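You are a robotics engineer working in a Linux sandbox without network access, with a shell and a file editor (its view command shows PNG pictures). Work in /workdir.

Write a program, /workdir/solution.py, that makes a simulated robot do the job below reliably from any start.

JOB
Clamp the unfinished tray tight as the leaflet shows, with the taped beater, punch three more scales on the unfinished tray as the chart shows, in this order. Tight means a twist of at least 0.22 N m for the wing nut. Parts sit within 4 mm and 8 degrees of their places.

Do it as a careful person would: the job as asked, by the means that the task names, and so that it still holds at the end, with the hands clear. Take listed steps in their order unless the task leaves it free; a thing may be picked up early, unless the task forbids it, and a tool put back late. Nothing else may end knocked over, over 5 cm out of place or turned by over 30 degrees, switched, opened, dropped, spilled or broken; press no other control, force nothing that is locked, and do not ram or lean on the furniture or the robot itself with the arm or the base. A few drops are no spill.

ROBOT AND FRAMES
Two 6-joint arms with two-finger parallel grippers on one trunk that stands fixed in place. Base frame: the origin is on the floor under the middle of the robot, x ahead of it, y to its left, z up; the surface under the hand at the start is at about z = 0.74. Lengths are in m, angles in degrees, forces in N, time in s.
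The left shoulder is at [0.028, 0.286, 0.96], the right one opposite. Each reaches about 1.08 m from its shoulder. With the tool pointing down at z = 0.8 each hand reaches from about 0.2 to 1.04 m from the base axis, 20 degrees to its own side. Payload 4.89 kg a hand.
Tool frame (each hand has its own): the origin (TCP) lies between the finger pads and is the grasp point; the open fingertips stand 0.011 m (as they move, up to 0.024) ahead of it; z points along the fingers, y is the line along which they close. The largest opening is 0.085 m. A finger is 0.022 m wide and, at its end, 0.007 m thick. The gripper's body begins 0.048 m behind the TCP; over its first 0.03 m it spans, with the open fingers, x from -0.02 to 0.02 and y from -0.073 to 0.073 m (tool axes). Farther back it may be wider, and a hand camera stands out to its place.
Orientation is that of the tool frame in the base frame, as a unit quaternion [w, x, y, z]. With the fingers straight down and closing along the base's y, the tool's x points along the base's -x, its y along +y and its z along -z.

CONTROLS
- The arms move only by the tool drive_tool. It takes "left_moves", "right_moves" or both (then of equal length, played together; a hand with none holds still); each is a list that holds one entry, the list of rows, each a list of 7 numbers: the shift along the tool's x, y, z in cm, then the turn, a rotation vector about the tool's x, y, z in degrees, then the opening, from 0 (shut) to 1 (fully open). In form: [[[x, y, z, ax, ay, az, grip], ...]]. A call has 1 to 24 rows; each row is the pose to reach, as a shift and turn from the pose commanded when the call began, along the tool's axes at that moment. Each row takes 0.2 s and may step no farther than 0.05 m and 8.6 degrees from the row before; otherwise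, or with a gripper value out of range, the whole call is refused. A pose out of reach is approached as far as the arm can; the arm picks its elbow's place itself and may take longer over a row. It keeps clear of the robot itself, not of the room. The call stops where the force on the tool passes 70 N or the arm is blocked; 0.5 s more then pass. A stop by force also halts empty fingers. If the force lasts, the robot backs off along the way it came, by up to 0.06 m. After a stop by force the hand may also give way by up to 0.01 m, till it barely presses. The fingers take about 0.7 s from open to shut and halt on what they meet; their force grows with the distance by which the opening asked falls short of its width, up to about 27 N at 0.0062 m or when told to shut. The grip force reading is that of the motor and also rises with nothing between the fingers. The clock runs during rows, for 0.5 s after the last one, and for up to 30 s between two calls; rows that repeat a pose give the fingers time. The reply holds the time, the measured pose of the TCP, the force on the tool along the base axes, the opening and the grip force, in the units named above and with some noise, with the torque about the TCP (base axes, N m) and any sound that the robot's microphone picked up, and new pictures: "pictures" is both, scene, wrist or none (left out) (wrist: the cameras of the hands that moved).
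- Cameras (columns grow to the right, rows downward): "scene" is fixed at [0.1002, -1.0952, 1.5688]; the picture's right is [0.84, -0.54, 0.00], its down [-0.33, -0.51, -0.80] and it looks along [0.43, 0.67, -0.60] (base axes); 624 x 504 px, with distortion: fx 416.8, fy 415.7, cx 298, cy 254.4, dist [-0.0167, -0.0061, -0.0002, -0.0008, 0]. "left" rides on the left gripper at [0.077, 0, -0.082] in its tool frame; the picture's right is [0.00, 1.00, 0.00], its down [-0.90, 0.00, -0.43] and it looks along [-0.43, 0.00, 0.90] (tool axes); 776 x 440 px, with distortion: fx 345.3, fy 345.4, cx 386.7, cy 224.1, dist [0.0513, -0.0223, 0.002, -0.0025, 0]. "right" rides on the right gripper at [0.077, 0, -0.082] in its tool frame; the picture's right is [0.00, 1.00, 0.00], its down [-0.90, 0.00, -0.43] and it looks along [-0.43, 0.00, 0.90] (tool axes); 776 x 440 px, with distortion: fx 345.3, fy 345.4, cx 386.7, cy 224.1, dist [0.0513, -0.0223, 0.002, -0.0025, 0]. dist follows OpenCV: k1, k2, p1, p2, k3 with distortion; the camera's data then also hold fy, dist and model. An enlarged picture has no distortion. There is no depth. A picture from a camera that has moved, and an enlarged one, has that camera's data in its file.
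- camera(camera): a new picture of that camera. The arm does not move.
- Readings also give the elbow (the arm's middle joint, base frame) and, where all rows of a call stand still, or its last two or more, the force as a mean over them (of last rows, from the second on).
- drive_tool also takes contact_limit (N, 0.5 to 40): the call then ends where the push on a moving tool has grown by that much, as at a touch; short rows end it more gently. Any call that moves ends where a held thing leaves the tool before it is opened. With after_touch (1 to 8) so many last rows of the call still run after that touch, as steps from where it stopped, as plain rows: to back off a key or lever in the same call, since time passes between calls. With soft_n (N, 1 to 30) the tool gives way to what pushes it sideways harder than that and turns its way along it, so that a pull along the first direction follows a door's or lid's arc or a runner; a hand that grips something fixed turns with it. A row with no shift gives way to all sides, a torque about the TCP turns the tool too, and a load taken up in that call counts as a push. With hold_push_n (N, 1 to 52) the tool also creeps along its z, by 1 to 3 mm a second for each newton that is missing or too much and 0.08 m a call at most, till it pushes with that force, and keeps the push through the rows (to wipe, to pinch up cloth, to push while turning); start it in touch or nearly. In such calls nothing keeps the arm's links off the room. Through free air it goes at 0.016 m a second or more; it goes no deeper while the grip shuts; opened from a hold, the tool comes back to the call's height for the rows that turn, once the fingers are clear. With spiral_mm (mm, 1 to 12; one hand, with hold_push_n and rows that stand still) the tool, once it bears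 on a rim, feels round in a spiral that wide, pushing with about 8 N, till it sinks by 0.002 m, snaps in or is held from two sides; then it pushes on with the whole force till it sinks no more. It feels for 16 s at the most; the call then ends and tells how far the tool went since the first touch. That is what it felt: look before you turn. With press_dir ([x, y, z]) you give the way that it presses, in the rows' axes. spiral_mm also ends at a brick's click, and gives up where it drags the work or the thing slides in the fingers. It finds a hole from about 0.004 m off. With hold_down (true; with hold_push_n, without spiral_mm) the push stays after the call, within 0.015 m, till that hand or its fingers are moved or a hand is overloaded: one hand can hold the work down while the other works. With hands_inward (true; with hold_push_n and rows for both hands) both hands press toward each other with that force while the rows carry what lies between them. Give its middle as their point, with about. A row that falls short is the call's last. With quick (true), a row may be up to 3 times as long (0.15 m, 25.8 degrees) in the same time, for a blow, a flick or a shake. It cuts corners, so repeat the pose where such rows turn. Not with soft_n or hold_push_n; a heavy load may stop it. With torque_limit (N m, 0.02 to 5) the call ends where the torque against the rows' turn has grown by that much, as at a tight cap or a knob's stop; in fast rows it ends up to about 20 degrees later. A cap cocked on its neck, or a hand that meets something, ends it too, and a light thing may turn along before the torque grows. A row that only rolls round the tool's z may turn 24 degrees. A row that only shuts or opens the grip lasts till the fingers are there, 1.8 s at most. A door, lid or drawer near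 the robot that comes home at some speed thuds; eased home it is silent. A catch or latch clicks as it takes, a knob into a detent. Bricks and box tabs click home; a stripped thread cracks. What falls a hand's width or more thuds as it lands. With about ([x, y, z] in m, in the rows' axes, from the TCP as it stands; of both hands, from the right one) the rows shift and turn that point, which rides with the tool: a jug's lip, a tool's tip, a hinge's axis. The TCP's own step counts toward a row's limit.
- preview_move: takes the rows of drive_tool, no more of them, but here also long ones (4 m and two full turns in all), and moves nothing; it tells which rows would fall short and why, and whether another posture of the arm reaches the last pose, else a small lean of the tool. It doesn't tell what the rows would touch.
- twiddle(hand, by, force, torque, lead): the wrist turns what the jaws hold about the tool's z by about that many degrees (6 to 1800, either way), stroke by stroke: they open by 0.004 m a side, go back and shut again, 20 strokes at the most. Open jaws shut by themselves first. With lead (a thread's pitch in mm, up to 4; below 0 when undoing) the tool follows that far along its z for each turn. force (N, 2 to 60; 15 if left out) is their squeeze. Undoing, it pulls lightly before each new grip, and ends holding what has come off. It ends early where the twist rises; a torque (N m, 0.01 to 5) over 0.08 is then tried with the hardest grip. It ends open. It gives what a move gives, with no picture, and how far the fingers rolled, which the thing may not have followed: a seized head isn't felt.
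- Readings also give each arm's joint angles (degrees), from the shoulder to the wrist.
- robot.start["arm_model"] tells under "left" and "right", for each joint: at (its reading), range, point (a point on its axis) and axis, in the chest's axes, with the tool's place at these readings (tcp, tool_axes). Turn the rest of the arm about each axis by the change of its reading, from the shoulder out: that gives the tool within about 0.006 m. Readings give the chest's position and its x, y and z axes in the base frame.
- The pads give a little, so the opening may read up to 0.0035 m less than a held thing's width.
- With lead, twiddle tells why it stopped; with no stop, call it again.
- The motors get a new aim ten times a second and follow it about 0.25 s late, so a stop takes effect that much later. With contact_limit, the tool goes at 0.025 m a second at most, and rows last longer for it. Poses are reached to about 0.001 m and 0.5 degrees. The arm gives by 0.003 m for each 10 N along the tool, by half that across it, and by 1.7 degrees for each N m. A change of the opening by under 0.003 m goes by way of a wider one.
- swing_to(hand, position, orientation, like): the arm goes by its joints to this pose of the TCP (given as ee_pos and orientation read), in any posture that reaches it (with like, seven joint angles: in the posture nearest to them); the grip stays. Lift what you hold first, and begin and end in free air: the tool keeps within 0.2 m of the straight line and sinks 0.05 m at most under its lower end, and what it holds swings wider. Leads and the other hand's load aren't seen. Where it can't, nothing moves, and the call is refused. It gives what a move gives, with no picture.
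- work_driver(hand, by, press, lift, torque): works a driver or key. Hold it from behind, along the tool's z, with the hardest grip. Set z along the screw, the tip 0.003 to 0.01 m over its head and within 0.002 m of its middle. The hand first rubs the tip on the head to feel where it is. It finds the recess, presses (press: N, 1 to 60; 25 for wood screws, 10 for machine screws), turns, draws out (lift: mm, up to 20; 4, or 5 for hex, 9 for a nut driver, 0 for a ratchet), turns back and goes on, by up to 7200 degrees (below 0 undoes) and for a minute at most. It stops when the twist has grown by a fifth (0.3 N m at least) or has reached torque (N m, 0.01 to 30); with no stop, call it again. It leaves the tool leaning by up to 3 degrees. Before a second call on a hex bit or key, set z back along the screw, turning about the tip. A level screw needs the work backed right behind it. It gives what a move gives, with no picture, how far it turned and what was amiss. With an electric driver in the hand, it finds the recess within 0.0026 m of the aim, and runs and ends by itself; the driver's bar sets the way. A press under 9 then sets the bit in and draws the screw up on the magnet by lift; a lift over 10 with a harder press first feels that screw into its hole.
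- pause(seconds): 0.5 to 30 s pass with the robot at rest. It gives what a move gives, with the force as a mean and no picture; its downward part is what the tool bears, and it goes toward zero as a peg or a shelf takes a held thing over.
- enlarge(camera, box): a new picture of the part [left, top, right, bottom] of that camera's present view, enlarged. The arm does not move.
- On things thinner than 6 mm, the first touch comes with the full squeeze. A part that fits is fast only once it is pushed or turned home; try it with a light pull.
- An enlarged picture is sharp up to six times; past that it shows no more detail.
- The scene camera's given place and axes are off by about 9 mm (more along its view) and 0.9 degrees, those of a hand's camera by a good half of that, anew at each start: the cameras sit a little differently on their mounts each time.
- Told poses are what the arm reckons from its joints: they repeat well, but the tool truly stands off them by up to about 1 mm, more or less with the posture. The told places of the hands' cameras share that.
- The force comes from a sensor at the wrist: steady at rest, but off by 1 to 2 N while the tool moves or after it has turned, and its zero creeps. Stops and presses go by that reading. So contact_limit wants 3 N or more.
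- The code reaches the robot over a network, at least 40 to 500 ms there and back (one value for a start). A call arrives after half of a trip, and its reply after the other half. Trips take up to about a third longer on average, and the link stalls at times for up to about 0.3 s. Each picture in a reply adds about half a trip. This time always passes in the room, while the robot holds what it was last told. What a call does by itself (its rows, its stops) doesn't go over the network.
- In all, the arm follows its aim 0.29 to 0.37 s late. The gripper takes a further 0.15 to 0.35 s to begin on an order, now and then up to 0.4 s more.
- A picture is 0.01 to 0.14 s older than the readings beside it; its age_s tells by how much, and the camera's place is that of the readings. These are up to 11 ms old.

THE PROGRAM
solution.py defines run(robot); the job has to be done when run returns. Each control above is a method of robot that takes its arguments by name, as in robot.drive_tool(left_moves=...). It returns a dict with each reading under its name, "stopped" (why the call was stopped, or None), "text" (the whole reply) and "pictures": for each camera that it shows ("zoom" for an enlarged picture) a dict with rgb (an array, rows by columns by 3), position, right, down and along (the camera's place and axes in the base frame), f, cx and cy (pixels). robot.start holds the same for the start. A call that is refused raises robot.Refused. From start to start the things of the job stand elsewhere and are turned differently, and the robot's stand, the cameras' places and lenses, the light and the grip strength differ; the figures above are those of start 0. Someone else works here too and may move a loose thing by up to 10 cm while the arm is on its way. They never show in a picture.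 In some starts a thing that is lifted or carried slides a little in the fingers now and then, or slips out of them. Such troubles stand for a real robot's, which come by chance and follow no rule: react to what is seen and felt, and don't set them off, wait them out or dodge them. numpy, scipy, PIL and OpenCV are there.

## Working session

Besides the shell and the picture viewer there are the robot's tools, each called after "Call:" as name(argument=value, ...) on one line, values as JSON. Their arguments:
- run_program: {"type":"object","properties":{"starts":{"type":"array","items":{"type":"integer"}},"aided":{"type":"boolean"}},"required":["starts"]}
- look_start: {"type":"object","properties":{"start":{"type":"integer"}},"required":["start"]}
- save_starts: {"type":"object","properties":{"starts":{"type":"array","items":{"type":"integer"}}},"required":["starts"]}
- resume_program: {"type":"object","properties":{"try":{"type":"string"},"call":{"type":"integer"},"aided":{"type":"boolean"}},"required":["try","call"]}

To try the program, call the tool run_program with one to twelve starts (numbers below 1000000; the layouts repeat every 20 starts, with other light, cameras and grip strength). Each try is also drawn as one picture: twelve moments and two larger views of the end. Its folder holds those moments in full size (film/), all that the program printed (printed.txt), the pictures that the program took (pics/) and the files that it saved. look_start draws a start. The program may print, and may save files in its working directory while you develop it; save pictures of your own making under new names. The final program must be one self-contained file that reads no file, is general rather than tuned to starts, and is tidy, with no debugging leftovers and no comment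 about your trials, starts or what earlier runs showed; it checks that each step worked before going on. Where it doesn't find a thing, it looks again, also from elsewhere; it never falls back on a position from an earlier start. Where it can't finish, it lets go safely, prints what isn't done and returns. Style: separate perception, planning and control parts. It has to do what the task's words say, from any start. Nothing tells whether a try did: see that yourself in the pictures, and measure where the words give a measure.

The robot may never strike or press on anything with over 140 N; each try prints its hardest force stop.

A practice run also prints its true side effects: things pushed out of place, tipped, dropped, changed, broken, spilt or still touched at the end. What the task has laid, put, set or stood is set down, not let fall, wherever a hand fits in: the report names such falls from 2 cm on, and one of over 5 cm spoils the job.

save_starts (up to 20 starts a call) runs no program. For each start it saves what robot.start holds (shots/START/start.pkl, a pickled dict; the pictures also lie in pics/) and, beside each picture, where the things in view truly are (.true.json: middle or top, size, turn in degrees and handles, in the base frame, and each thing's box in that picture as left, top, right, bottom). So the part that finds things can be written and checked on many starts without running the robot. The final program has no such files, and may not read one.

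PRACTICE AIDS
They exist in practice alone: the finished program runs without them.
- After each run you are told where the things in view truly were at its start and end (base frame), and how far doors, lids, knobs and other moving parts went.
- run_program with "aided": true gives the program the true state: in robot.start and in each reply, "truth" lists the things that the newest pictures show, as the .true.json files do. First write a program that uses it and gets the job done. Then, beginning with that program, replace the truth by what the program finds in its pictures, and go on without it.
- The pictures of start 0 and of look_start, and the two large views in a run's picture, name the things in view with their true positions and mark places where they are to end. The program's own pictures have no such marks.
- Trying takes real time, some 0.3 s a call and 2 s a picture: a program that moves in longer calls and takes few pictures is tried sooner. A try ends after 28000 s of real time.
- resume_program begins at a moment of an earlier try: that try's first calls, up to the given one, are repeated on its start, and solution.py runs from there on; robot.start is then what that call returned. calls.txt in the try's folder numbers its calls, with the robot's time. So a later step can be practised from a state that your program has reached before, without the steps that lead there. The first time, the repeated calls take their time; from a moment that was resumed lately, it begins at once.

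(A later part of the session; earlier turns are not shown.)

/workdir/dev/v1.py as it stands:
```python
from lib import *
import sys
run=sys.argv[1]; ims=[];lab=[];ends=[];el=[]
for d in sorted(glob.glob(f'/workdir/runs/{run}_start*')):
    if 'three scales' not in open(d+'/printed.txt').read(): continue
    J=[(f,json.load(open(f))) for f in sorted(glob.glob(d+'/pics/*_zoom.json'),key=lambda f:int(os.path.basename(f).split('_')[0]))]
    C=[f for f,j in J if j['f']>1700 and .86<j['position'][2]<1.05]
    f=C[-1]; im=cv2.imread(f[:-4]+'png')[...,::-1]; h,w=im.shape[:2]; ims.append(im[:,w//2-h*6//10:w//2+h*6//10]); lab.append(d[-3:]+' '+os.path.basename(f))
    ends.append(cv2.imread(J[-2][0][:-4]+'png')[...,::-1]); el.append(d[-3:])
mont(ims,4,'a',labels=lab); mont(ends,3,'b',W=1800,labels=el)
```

Call:
run_program(starts=[336,337,338,339,340,341,342], aided=false)

```text
start 336: the program ran to its end; ended at 1063 s after 451 calls; force stops 0; side effects: none; picture: runs/059_start336/film.png
truly, at the start (base frame, m): ring pad middle [0.692, -0.113, 0.747], turned -177.0 degrees; unfinished tray middle [0.774, -0.603, 0.761], turned 120.0 degrees; clamp strap middle [0.31, -0.085, 0.746], turned -94.0 degrees; clamp strap middle [0.422, -0.41, 0.746], turned 159.0 degrees; wing nut middle [0.289, -0.012, 0.753], turned -147.0 degrees; wing nut middle [0.496, -0.401, 0.753], turned -121.0 degrees; taped beater middle [0.444, 0.165, 0.755], turned -3.0 degrees; orange punch middle [0.639, 0.03, 0.796], turned 0.0 degrees
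truly, at the end (base frame, m): ring pad middle [0.456, -0.13, 0.777], turned -176.0 degrees; unfinished tray middle [0.455, -0.13, 0.805], turned -87.0 degrees; clamp strap middle [0.456, 0.048, 0.832], turned -90.0 degrees; clamp strap middle [0.456, -0.308, 0.832], turned 90.0 degrees; wing nut middle [0.455, 0.049, 0.851], turned 115.0 degrees; wing nut middle [0.455, -0.309, 0.851], turned -129.0 degrees; taped beater middle [0.445, 0.165, 0.755], turned -3.0 degrees
The wing nuts are tight, at 0.45 and 0.45 N m.
The tray is clamped and three scales are punched.

start 337: the program crashed; ended at 1255 s after 553 calls; force stops 0; side effects: bench punch is still touched; picture: runs/059_start337/film.png
truly, at the start (base frame, m): ring pad middle [0.659, -0.17, 0.747], turned 76.0 degrees; unfinished tray middle [0.669, -0.603, 0.761], turned 179.0 degrees; clamp strap middle [0.289, -0.04, 0.746], turned -95.0 degrees; clamp strap middle [0.302, -0.15, 0.746], turned 137.0 degrees; wing nut middle [0.285, 0.049, 0.753], turned 34.0 degrees; wing nut middle [0.351, -0.382, 0.753], turned 60.0 degrees; taped beater middle [0.437, 0.153, 0.755], turned -166.0 degrees; orange punch middle [0.639, 0.03, 0.796], turned 0.0 degrees
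truly, at the end (base frame, m): ring pad middle [0.455, -0.13, 0.777], turned 75.0 degrees; unfinished tray middle [0.455, -0.13, 0.805], turned -89.0 degrees; clamp strap middle [0.455, -0.309, 0.832], turned -90.0 degrees; clamp strap middle [0.456, 0.049, 0.832], turned -90.0 degrees; wing nut middle [0.455, 0.049, 0.851], turned -61.0 degrees; wing nut middle [0.455, -0.309, 0.851], turned 52.0 degrees; taped beater middle [0.335, -0.155, 1.135], turned -40.0 degrees; orange punch middle [0.396, -0.199, 0.843], turned -131.0 degrees
The wing nuts are tight, at 0.43 and 0.48 N m.
Trying again: the beater slipped out of the fingers.
Trying again: the punch slipped out of the fingers.
Trying again: the beater slipped out of the fingers.
Traceback (most recent call last):
  File "solution.py", line 2802, in run
    action()
    ~~~~~~^^
  File "solution.py", line 2759, in punch_scale
    self.worker.persist(self.cut_scale, *slots, recover=self.put_tools_down)
    ~~~~~~~~~~~~~~~~~~~^^^^^^^^^^^^^^^^^^^^^^^^^^^^^^^^^^^^^^^^^^^^^^^^^^^^^
  File "solution.py", line 2325, in persist
    if step(*arguments):
       ~~~~^^^^^^^^^^^^
  File "solution.py", line 2752, in cut_scale
    self.strike(slot)
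    ~~~~~~~~~~~^^^^^^
  File "solution.py", line 2717, in strike
    if hand.follow(swing[1:], quick=True):
       ~~~~~~~~~~~^^^^^^^^^^^^^^^^^^^^^^^
  File "solution.py", line 2822, in guarded
    raise RuntimeError("practice cut-off")
RuntimeError: practice cut-off

During handling of the above exception, another exception occurred:

Traceback (most recent call last):
  File "solution.py", line 2826, in run
    _job(robot)
    ~~~~^^^^^^^
  File "solution.py", line 2809, in run
    worker.stand_back()
    ~~~~~~~~~~~~~~~~~^^
  File "solution.py", line 2315, in stand_back
    self.free_hands()
    ~~~~~~~~~~~~~~~^^
  File "solution.py", line 2310, in free_hands
    self.let_go(hand)
    ~~~~~~~~~~~^^^^^^
  File "solution.py", line 2299, in let_go
    self.lay_down(hand)
    ~~~~~~~~~~~~~^^^^^^
  File "solution.py", line 2287, in lay_down
    if not hand.touch(raised(hand.pose, 0.02), 20.0):
           ~~~~~~~~~~^^^^^^^^^^^^^^^^^^^^^^^^^^^^^^^
  File "solution.py", line 1953, in touch
    return self.follow(self.arm.glide(self.pose, goal, step) + [goal], contact_limit=force)
           ~~~~~~~~~~~^^^^^^^^^^^^^^^^^^^^^^^^^^^^^^^^^^^^^^^^^^^^^^^^^^^^^^^^^^^^^^^^^^^^^
  File "solution.py", line 2822, in guarded
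    raise RuntimeError("practice cut-off")
RuntimeError: practice cut-off

start 338: the program ran to its end; ended at 1085 s after 495 calls; force stops 0; side effects: none; picture: runs/059_start338/film.png
truly, at the start (base frame, m): ring pad middle [0.721, -0.067, 0.747], turned -32.0 degrees; unfinished tray middle [0.635, -0.497, 0.761], turned 80.0 degrees; clamp strap middle [0.334, 0.08, 0.746], turned -134.0 degrees; clamp strap middle [0.377, -0.367, 0.746], turned 129.0 degrees; wing nut middle [0.343, -0.141, 0.753], turned -134.0 degrees; wing nut middle [0.331, -0.197, 0.753], turned 5.0 degrees; taped beater middle [0.584, 0.199, 0.755], turned -2.0 degrees; orange punch middle [0.689, 0.08, 0.796], turned 0.0 degrees; clamping leaflet middle [0.97, -0.043, 0.873], turned -92.0 degrees
truly, at the end (base frame, m): ring pad middle [0.505, -0.08, 0.777], turned -33.0 degrees; unfinished tray middle [0.505, -0.081, 0.805], turned -90.0 degrees; clamp strap middle [0.505, 0.099, 0.832], turned -90.0 degrees; clamp strap middle [0.505, -0.258, 0.832], turned 91.0 degrees; wing nut middle [0.505, 0.099, 0.851], turned -96.0 degrees; wing nut middle [0.505, -0.259, 0.851], turned 52.0 degrees; taped beater middle [0.584, 0.2, 0.755], turned -2.0 degrees
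truly, parts that move: light switch rocker turns from -7 (shut) to 7 (open) degrees: 7 at the start, 7 to 7 on the way, 7 at the end
Trying again: the fingers met something on their way to the pad.
The wing nuts are tight, at 0.48 and 0.49 N m.
The tray is clamped and three scales are punched.

start 339: the program ran to its end; ended at 961 s after 421 calls; force stops 0; side effects: none; picture: runs/059_start339/film.png
truly, at the start (base frame, m): ring pad middle [0.681, -0.113, 0.747], turned 81.0 degrees; unfinished tray middle [0.662, -0.554, 0.761], turned -57.0 degrees; clamp strap middle [0.298, -0.11, 0.746], turned 13.0 degrees; clamp strap middle [0.3, -0.286, 0.746], turned -101.0 degrees; wing nut middle [0.281, 0.14, 0.753], turned 16.0 degrees; wing nut middle [0.309, -0.389, 0.753], turned 135.0 degrees; taped beater middle [0.529, 0.193, 0.755], turned 1.0 degrees; orange punch middle [0.639, 0.08, 0.796], turned 0.0 degrees
truly, at the end (base frame, m): ring pad middle [0.454, -0.079, 0.777], turned 82.0 degrees; unfinished tray middle [0.455, -0.08, 0.805], turned -90.0 degrees; clamp strap middle [0.455, 0.098, 0.832], turned 90.0 degrees; clamp strap middle [0.454, -0.26, 0.832], turned -90.0 degrees; wing nut middle [0.455, 0.099, 0.851], turned -63.0 degrees; wing nut middle [0.455, -0.259, 0.851], turned 82.0 degrees; taped beater middle [0.529, 0.193, 0.755], turned 1.0 degrees
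The wing nuts are tight, at 0.42 and 0.46 N m.
The tray is clamped and three scales are punched.

start 340: the program ran to its end; ended at 1108 s after 455 calls; force stops 0; side effects: none; picture: runs/059_start340/film.png
truly, at the start (base frame, m): ring pad middle [0.689, -0.206, 0.747], turned -168.0 degrees; unfinished tray middle [0.706, -0.603, 0.761], turned 170.0 degrees; clamp strap middle [0.312, -0.109, 0.746], turned 55.0 degrees; clamp strap middle [0.43, -0.456, 0.746], turned -36.0 degrees; wing nut middle [0.288, -0.004, 0.753], turned -156.0 degrees; wing nut middle [0.29, -0.404, 0.753], turned -140.0 degrees; taped beater middle [0.53, 0.135, 0.755], turned -3.0 degrees; orange punch middle [0.639, 0.03, 0.796], turned 0.0 degrees
truly, at the end (base frame, m): ring pad middle [0.455, -0.13, 0.777], turned -168.0 degrees; unfinished tray middle [0.455, -0.13, 0.805], turned -90.0 degrees; clamp strap middle [0.455, 0.048, 0.832], turned 90.0 degrees; clamp strap middle [0.455, -0.309, 0.832], turned -90.0 degrees; wing nut middle [0.455, 0.049, 0.851], turned 120.0 degrees; wing nut middle [0.455, -0.309, 0.851], turned -160.0 degrees; taped beater middle [0.531, 0.144, 0.755], turned -3.0 degrees
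The wing nuts are tight, at 0.42 and 0.53 N m.
The tray is clamped and three scales are punched.

start 341: the program ran to its end; ended at 1103 s after 475 calls; force stops 0; side effects: none; picture: runs/059_start341/film.png
truly, at the start (base frame, m): ring pad middle [0.687, -0.353, 0.747], turned 176.0 degrees; unfinished tray middle [0.623, -0.68, 0.761], turned -95.0 degrees; clamp strap middle [0.303, -0.113, 0.746], turned -155.0 degrees; clamp strap middle [0.292, -0.262, 0.746], turned -82.0 degrees; wing nut middle [0.34, 0.051, 0.753], turned 64.0 degrees; wing nut middle [0.279, -0.402, 0.753], turned -172.0 degrees; taped beater middle [0.594, 0.044, 0.755], turned -16.0 degrees; orange punch middle [0.639, -0.07, 0.796], turned 0.0 degrees
truly, at the end (base frame, m): ring pad middle [0.455, -0.231, 0.777], turned 179.0 degrees; unfinished tray middle [0.455, -0.231, 0.805], turned -90.0 degrees; clamp strap middle [0.455, -0.051, 0.832], turned -90.0 degrees; clamp strap middle [0.455, -0.409, 0.832], turned -90.0 degrees; wing nut middle [0.455, -0.051, 0.851], turned 83.0 degrees; wing nut middle [0.455, -0.409, 0.851], turned -158.0 degrees; taped beater middle [0.595, 0.045, 0.755], turned -16.0 degrees
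The wing nuts are tight, at 0.49 and 0.50 N m.
The tray is clamped and three scales are punched.

start 342: the program crashed; ended at 1179 s after 471 calls; force stops 0; side effects: bench punch is still touched; picture: runs/059_start342/film.png
truly, at the start (base frame, m): ring pad middle [0.737, -0.149, 0.747], turned -91.0 degrees; unfinished tray middle [0.557, -0.542, 0.761], turned 91.0 degrees; clamp strap middle [0.375, -0.044, 0.746], turned -86.0 degrees; clamp strap middle [0.332, -0.238, 0.746], turned 92.0 degrees; wing nut middle [0.321, 0.199, 0.753], turned -148.0 degrees; wing nut middle [0.505, -0.337, 0.753], turned -8.0 degrees; taped beater middle [0.54, 0.183, 0.755], turned 167.0 degrees; orange punch middle [0.689, 0.08, 0.796], turned 0.0 degrees; clamping leaflet middle [0.962, -0.043, 0.873], turned -85.0 degrees
truly, at the end (base frame, m): ring pad middle [0.505, -0.081, 0.777], turned -88.0 degrees; unfinished tray middle [0.505, -0.081, 0.805], turned -91.0 degrees; clamp strap middle [0.505, 0.1, 0.832], turned -90.0 degrees; clamp strap middle [0.505, -0.258, 0.832], turned 90.0 degrees; wing nut middle [0.505, -0.259, 0.851], turned -129.0 degrees; wing nut middle [0.505, 0.099, 0.851], turned -65.0 degrees; taped beater middle [0.561, -0.54, 0.827], turned -20.0 degrees; orange punch middle [0.688, 0.084, 0.81], turned -45.0 degrees; clamping leaflet middle [0.962, -0.043, 0.873], turned -85.0 degrees
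~~^^
  File "solution.py", line 2759, in punch_scale
    self.worker.persist(self.cut_scale, *slots, recover=self.put_tools_down)
    ~~~~~~~~~~~~~~~~~~~^^^^^^^^^^^^^^^^^^^^^^^^^^^^^^^^^^^^^^^^^^^^^^^^^^^^^
  File "solution.py", line 2332, in persist
    (recover or self.free_hands)()
    ~~~~~~~~~~~~~~~~~~~~~~~~~~~~^^
  File "solution.py", line 2649, in put_tools_down
    put_back()
    ~~~~~~~~^^
  File "solution.py", line 2623, in stand_punch_back
    self.worker.put(self.left, self.punch.home @ turn(Z, yaw), PUNCH_GRASP.opening)
    ~~~~~~~~~~~~~~~^^^^^^^^^^^^^^^^^^^^^^^^^^^^^^^^^^^^^^^^^^^^^^^^^^^^^^^^^^^^^^^^
  File "solution.py", line 2202, in put
    self.lower(hand, goal)
    ~~~~~~~~~~^^^^^^^^^^^^
  File "solution.py", line 2188, in lower
    hand.touch(raised(hand.pose, goal[2, 3] - thing.pose[2, 3] - 0.008))
    ~~~~~~~~~~^^^^^^^^^^^^^^^^^^^^^^^^^^^^^^^^^^^^^^^^^^^^^^^^^^^^^^^^^^
  File "solution.py", line 1953, in touch
    return self.follow(self.arm.glide(self.pose, goal, step) + [goal], contact_limit=force)
           ~~~~~~~~~~~^^^^^^^^^^^^^^^^^^^^^^^^^^^^^^^^^^^^^^^^^^^^^^^^^^^^^^^^^^^^^^^^^^^^^
  File "solution.py", line 2822, in guarded
    raise RuntimeError("practice cut-off")
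RuntimeError: practice cut-off

During handling of the above exception, another exception occurred:

Traceback (most recent call last):
  File "solution.py", line 2826, in run
    _job(robot)
    ~~~~^^^^^^^
  File "solution.py", line 2809, in run
    worker.stand_back()
    ~~~~~~~~~~~~~~~~~^^
  File "solution.py", line 2315, in stand_back
    self.free_hands()
    ~~~~~~~~~~~~~~~^^
  File "solution.py", line 2310, in free_hands
    self.let_go(hand)
    ~~~~~~~~~~~^^^^^^
  File "solution.py", line 2299, in let_go
    self.lay_down(hand)
    ~~~~~~~~~~~~~^^^^^^
  File "solution.py", line 2287, in lay_down
    if not hand.touch(raised(hand.pose, 0.02), 20.0):
           ~~~~~~~~~~^^^^^^^^^^^^^^^^^^^^^^^^^^^^^^^
  File "solution.py", line 1953, in touch
    return self.follow(self.arm.glide(self.pose, goal, step) + [goal], contact_limit=force)
           ~~~~~~~~~~~^^^^^^^^^^^^^^^^^^^^^^^^^^^^^^^^^^^^^^^^^^^^^^^^^^^^^^^^^^^^^^^^^^^^^
  File "solution.py", line 2822, in guarded
    raise RuntimeError("practice cut-off")
RuntimeError: practice cut-off
```

```bash
cd /workdir; if ls runs/059_start342/printed.txt; then cp solution_059.py solution.py; tail -3 solution.py; cd dev; OMP_NUM_THREADS=1 timeout 20 python v1.py 059; fi
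```

```text
runs/059_start342/printed.txt
    finally:
        worker.stand_back()
        print(f"Not done: {', '.join(undone)}." if undone else "The tray is clamped and three scales are punched.")
```

View /workdir/view/a.png

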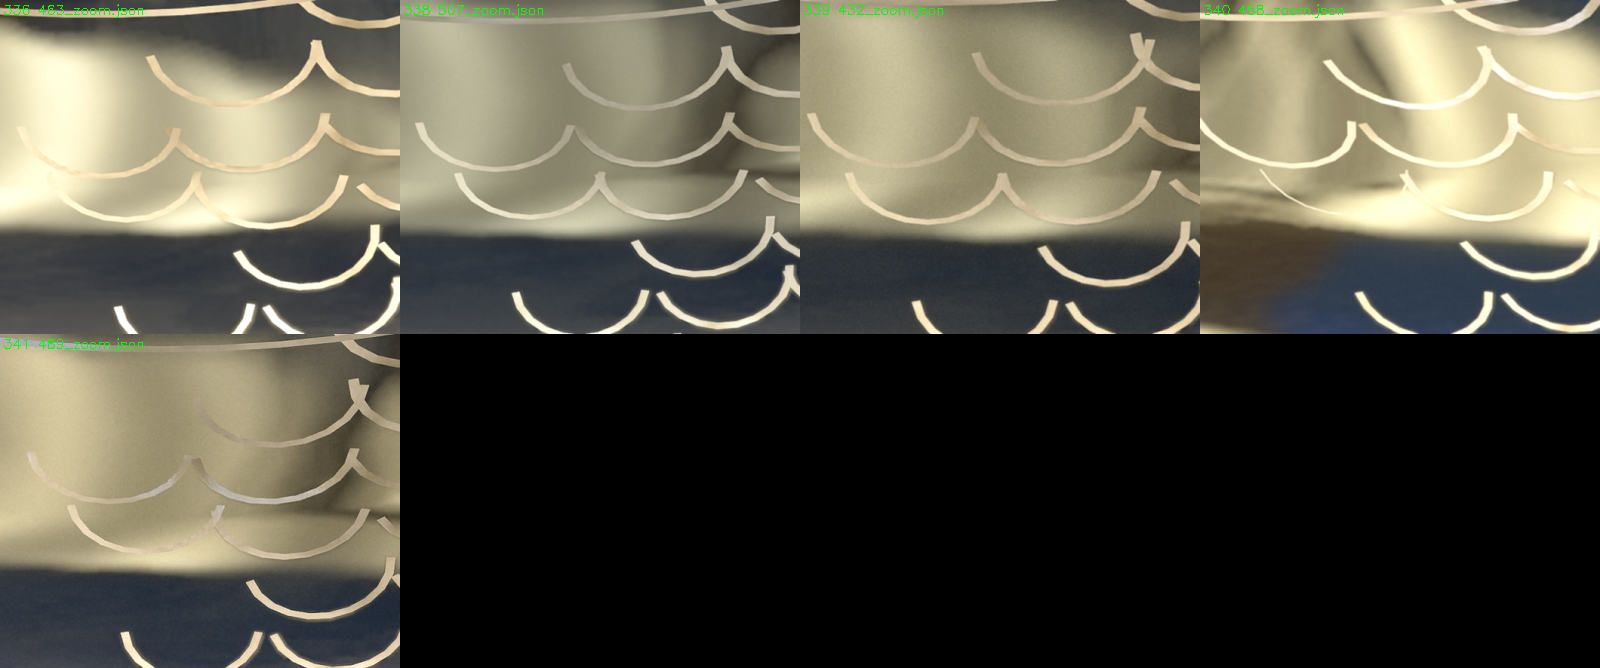

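```bash
cd /workdir && grep -E "^(Trying|The|Giving|Going|Taking)" runs/059_start342/printed.txt; cmp solution.py solution_059.py && grep -c "cut-off" solution.py
```

```text
Trying again: the nut slipped out of the fingers.
Trying again: the nut slipped out of the fingers.
The wing nuts are tight, at 0.42 and 0.45 N m.
Trying again: the punch has slid in the fingers.
0
```

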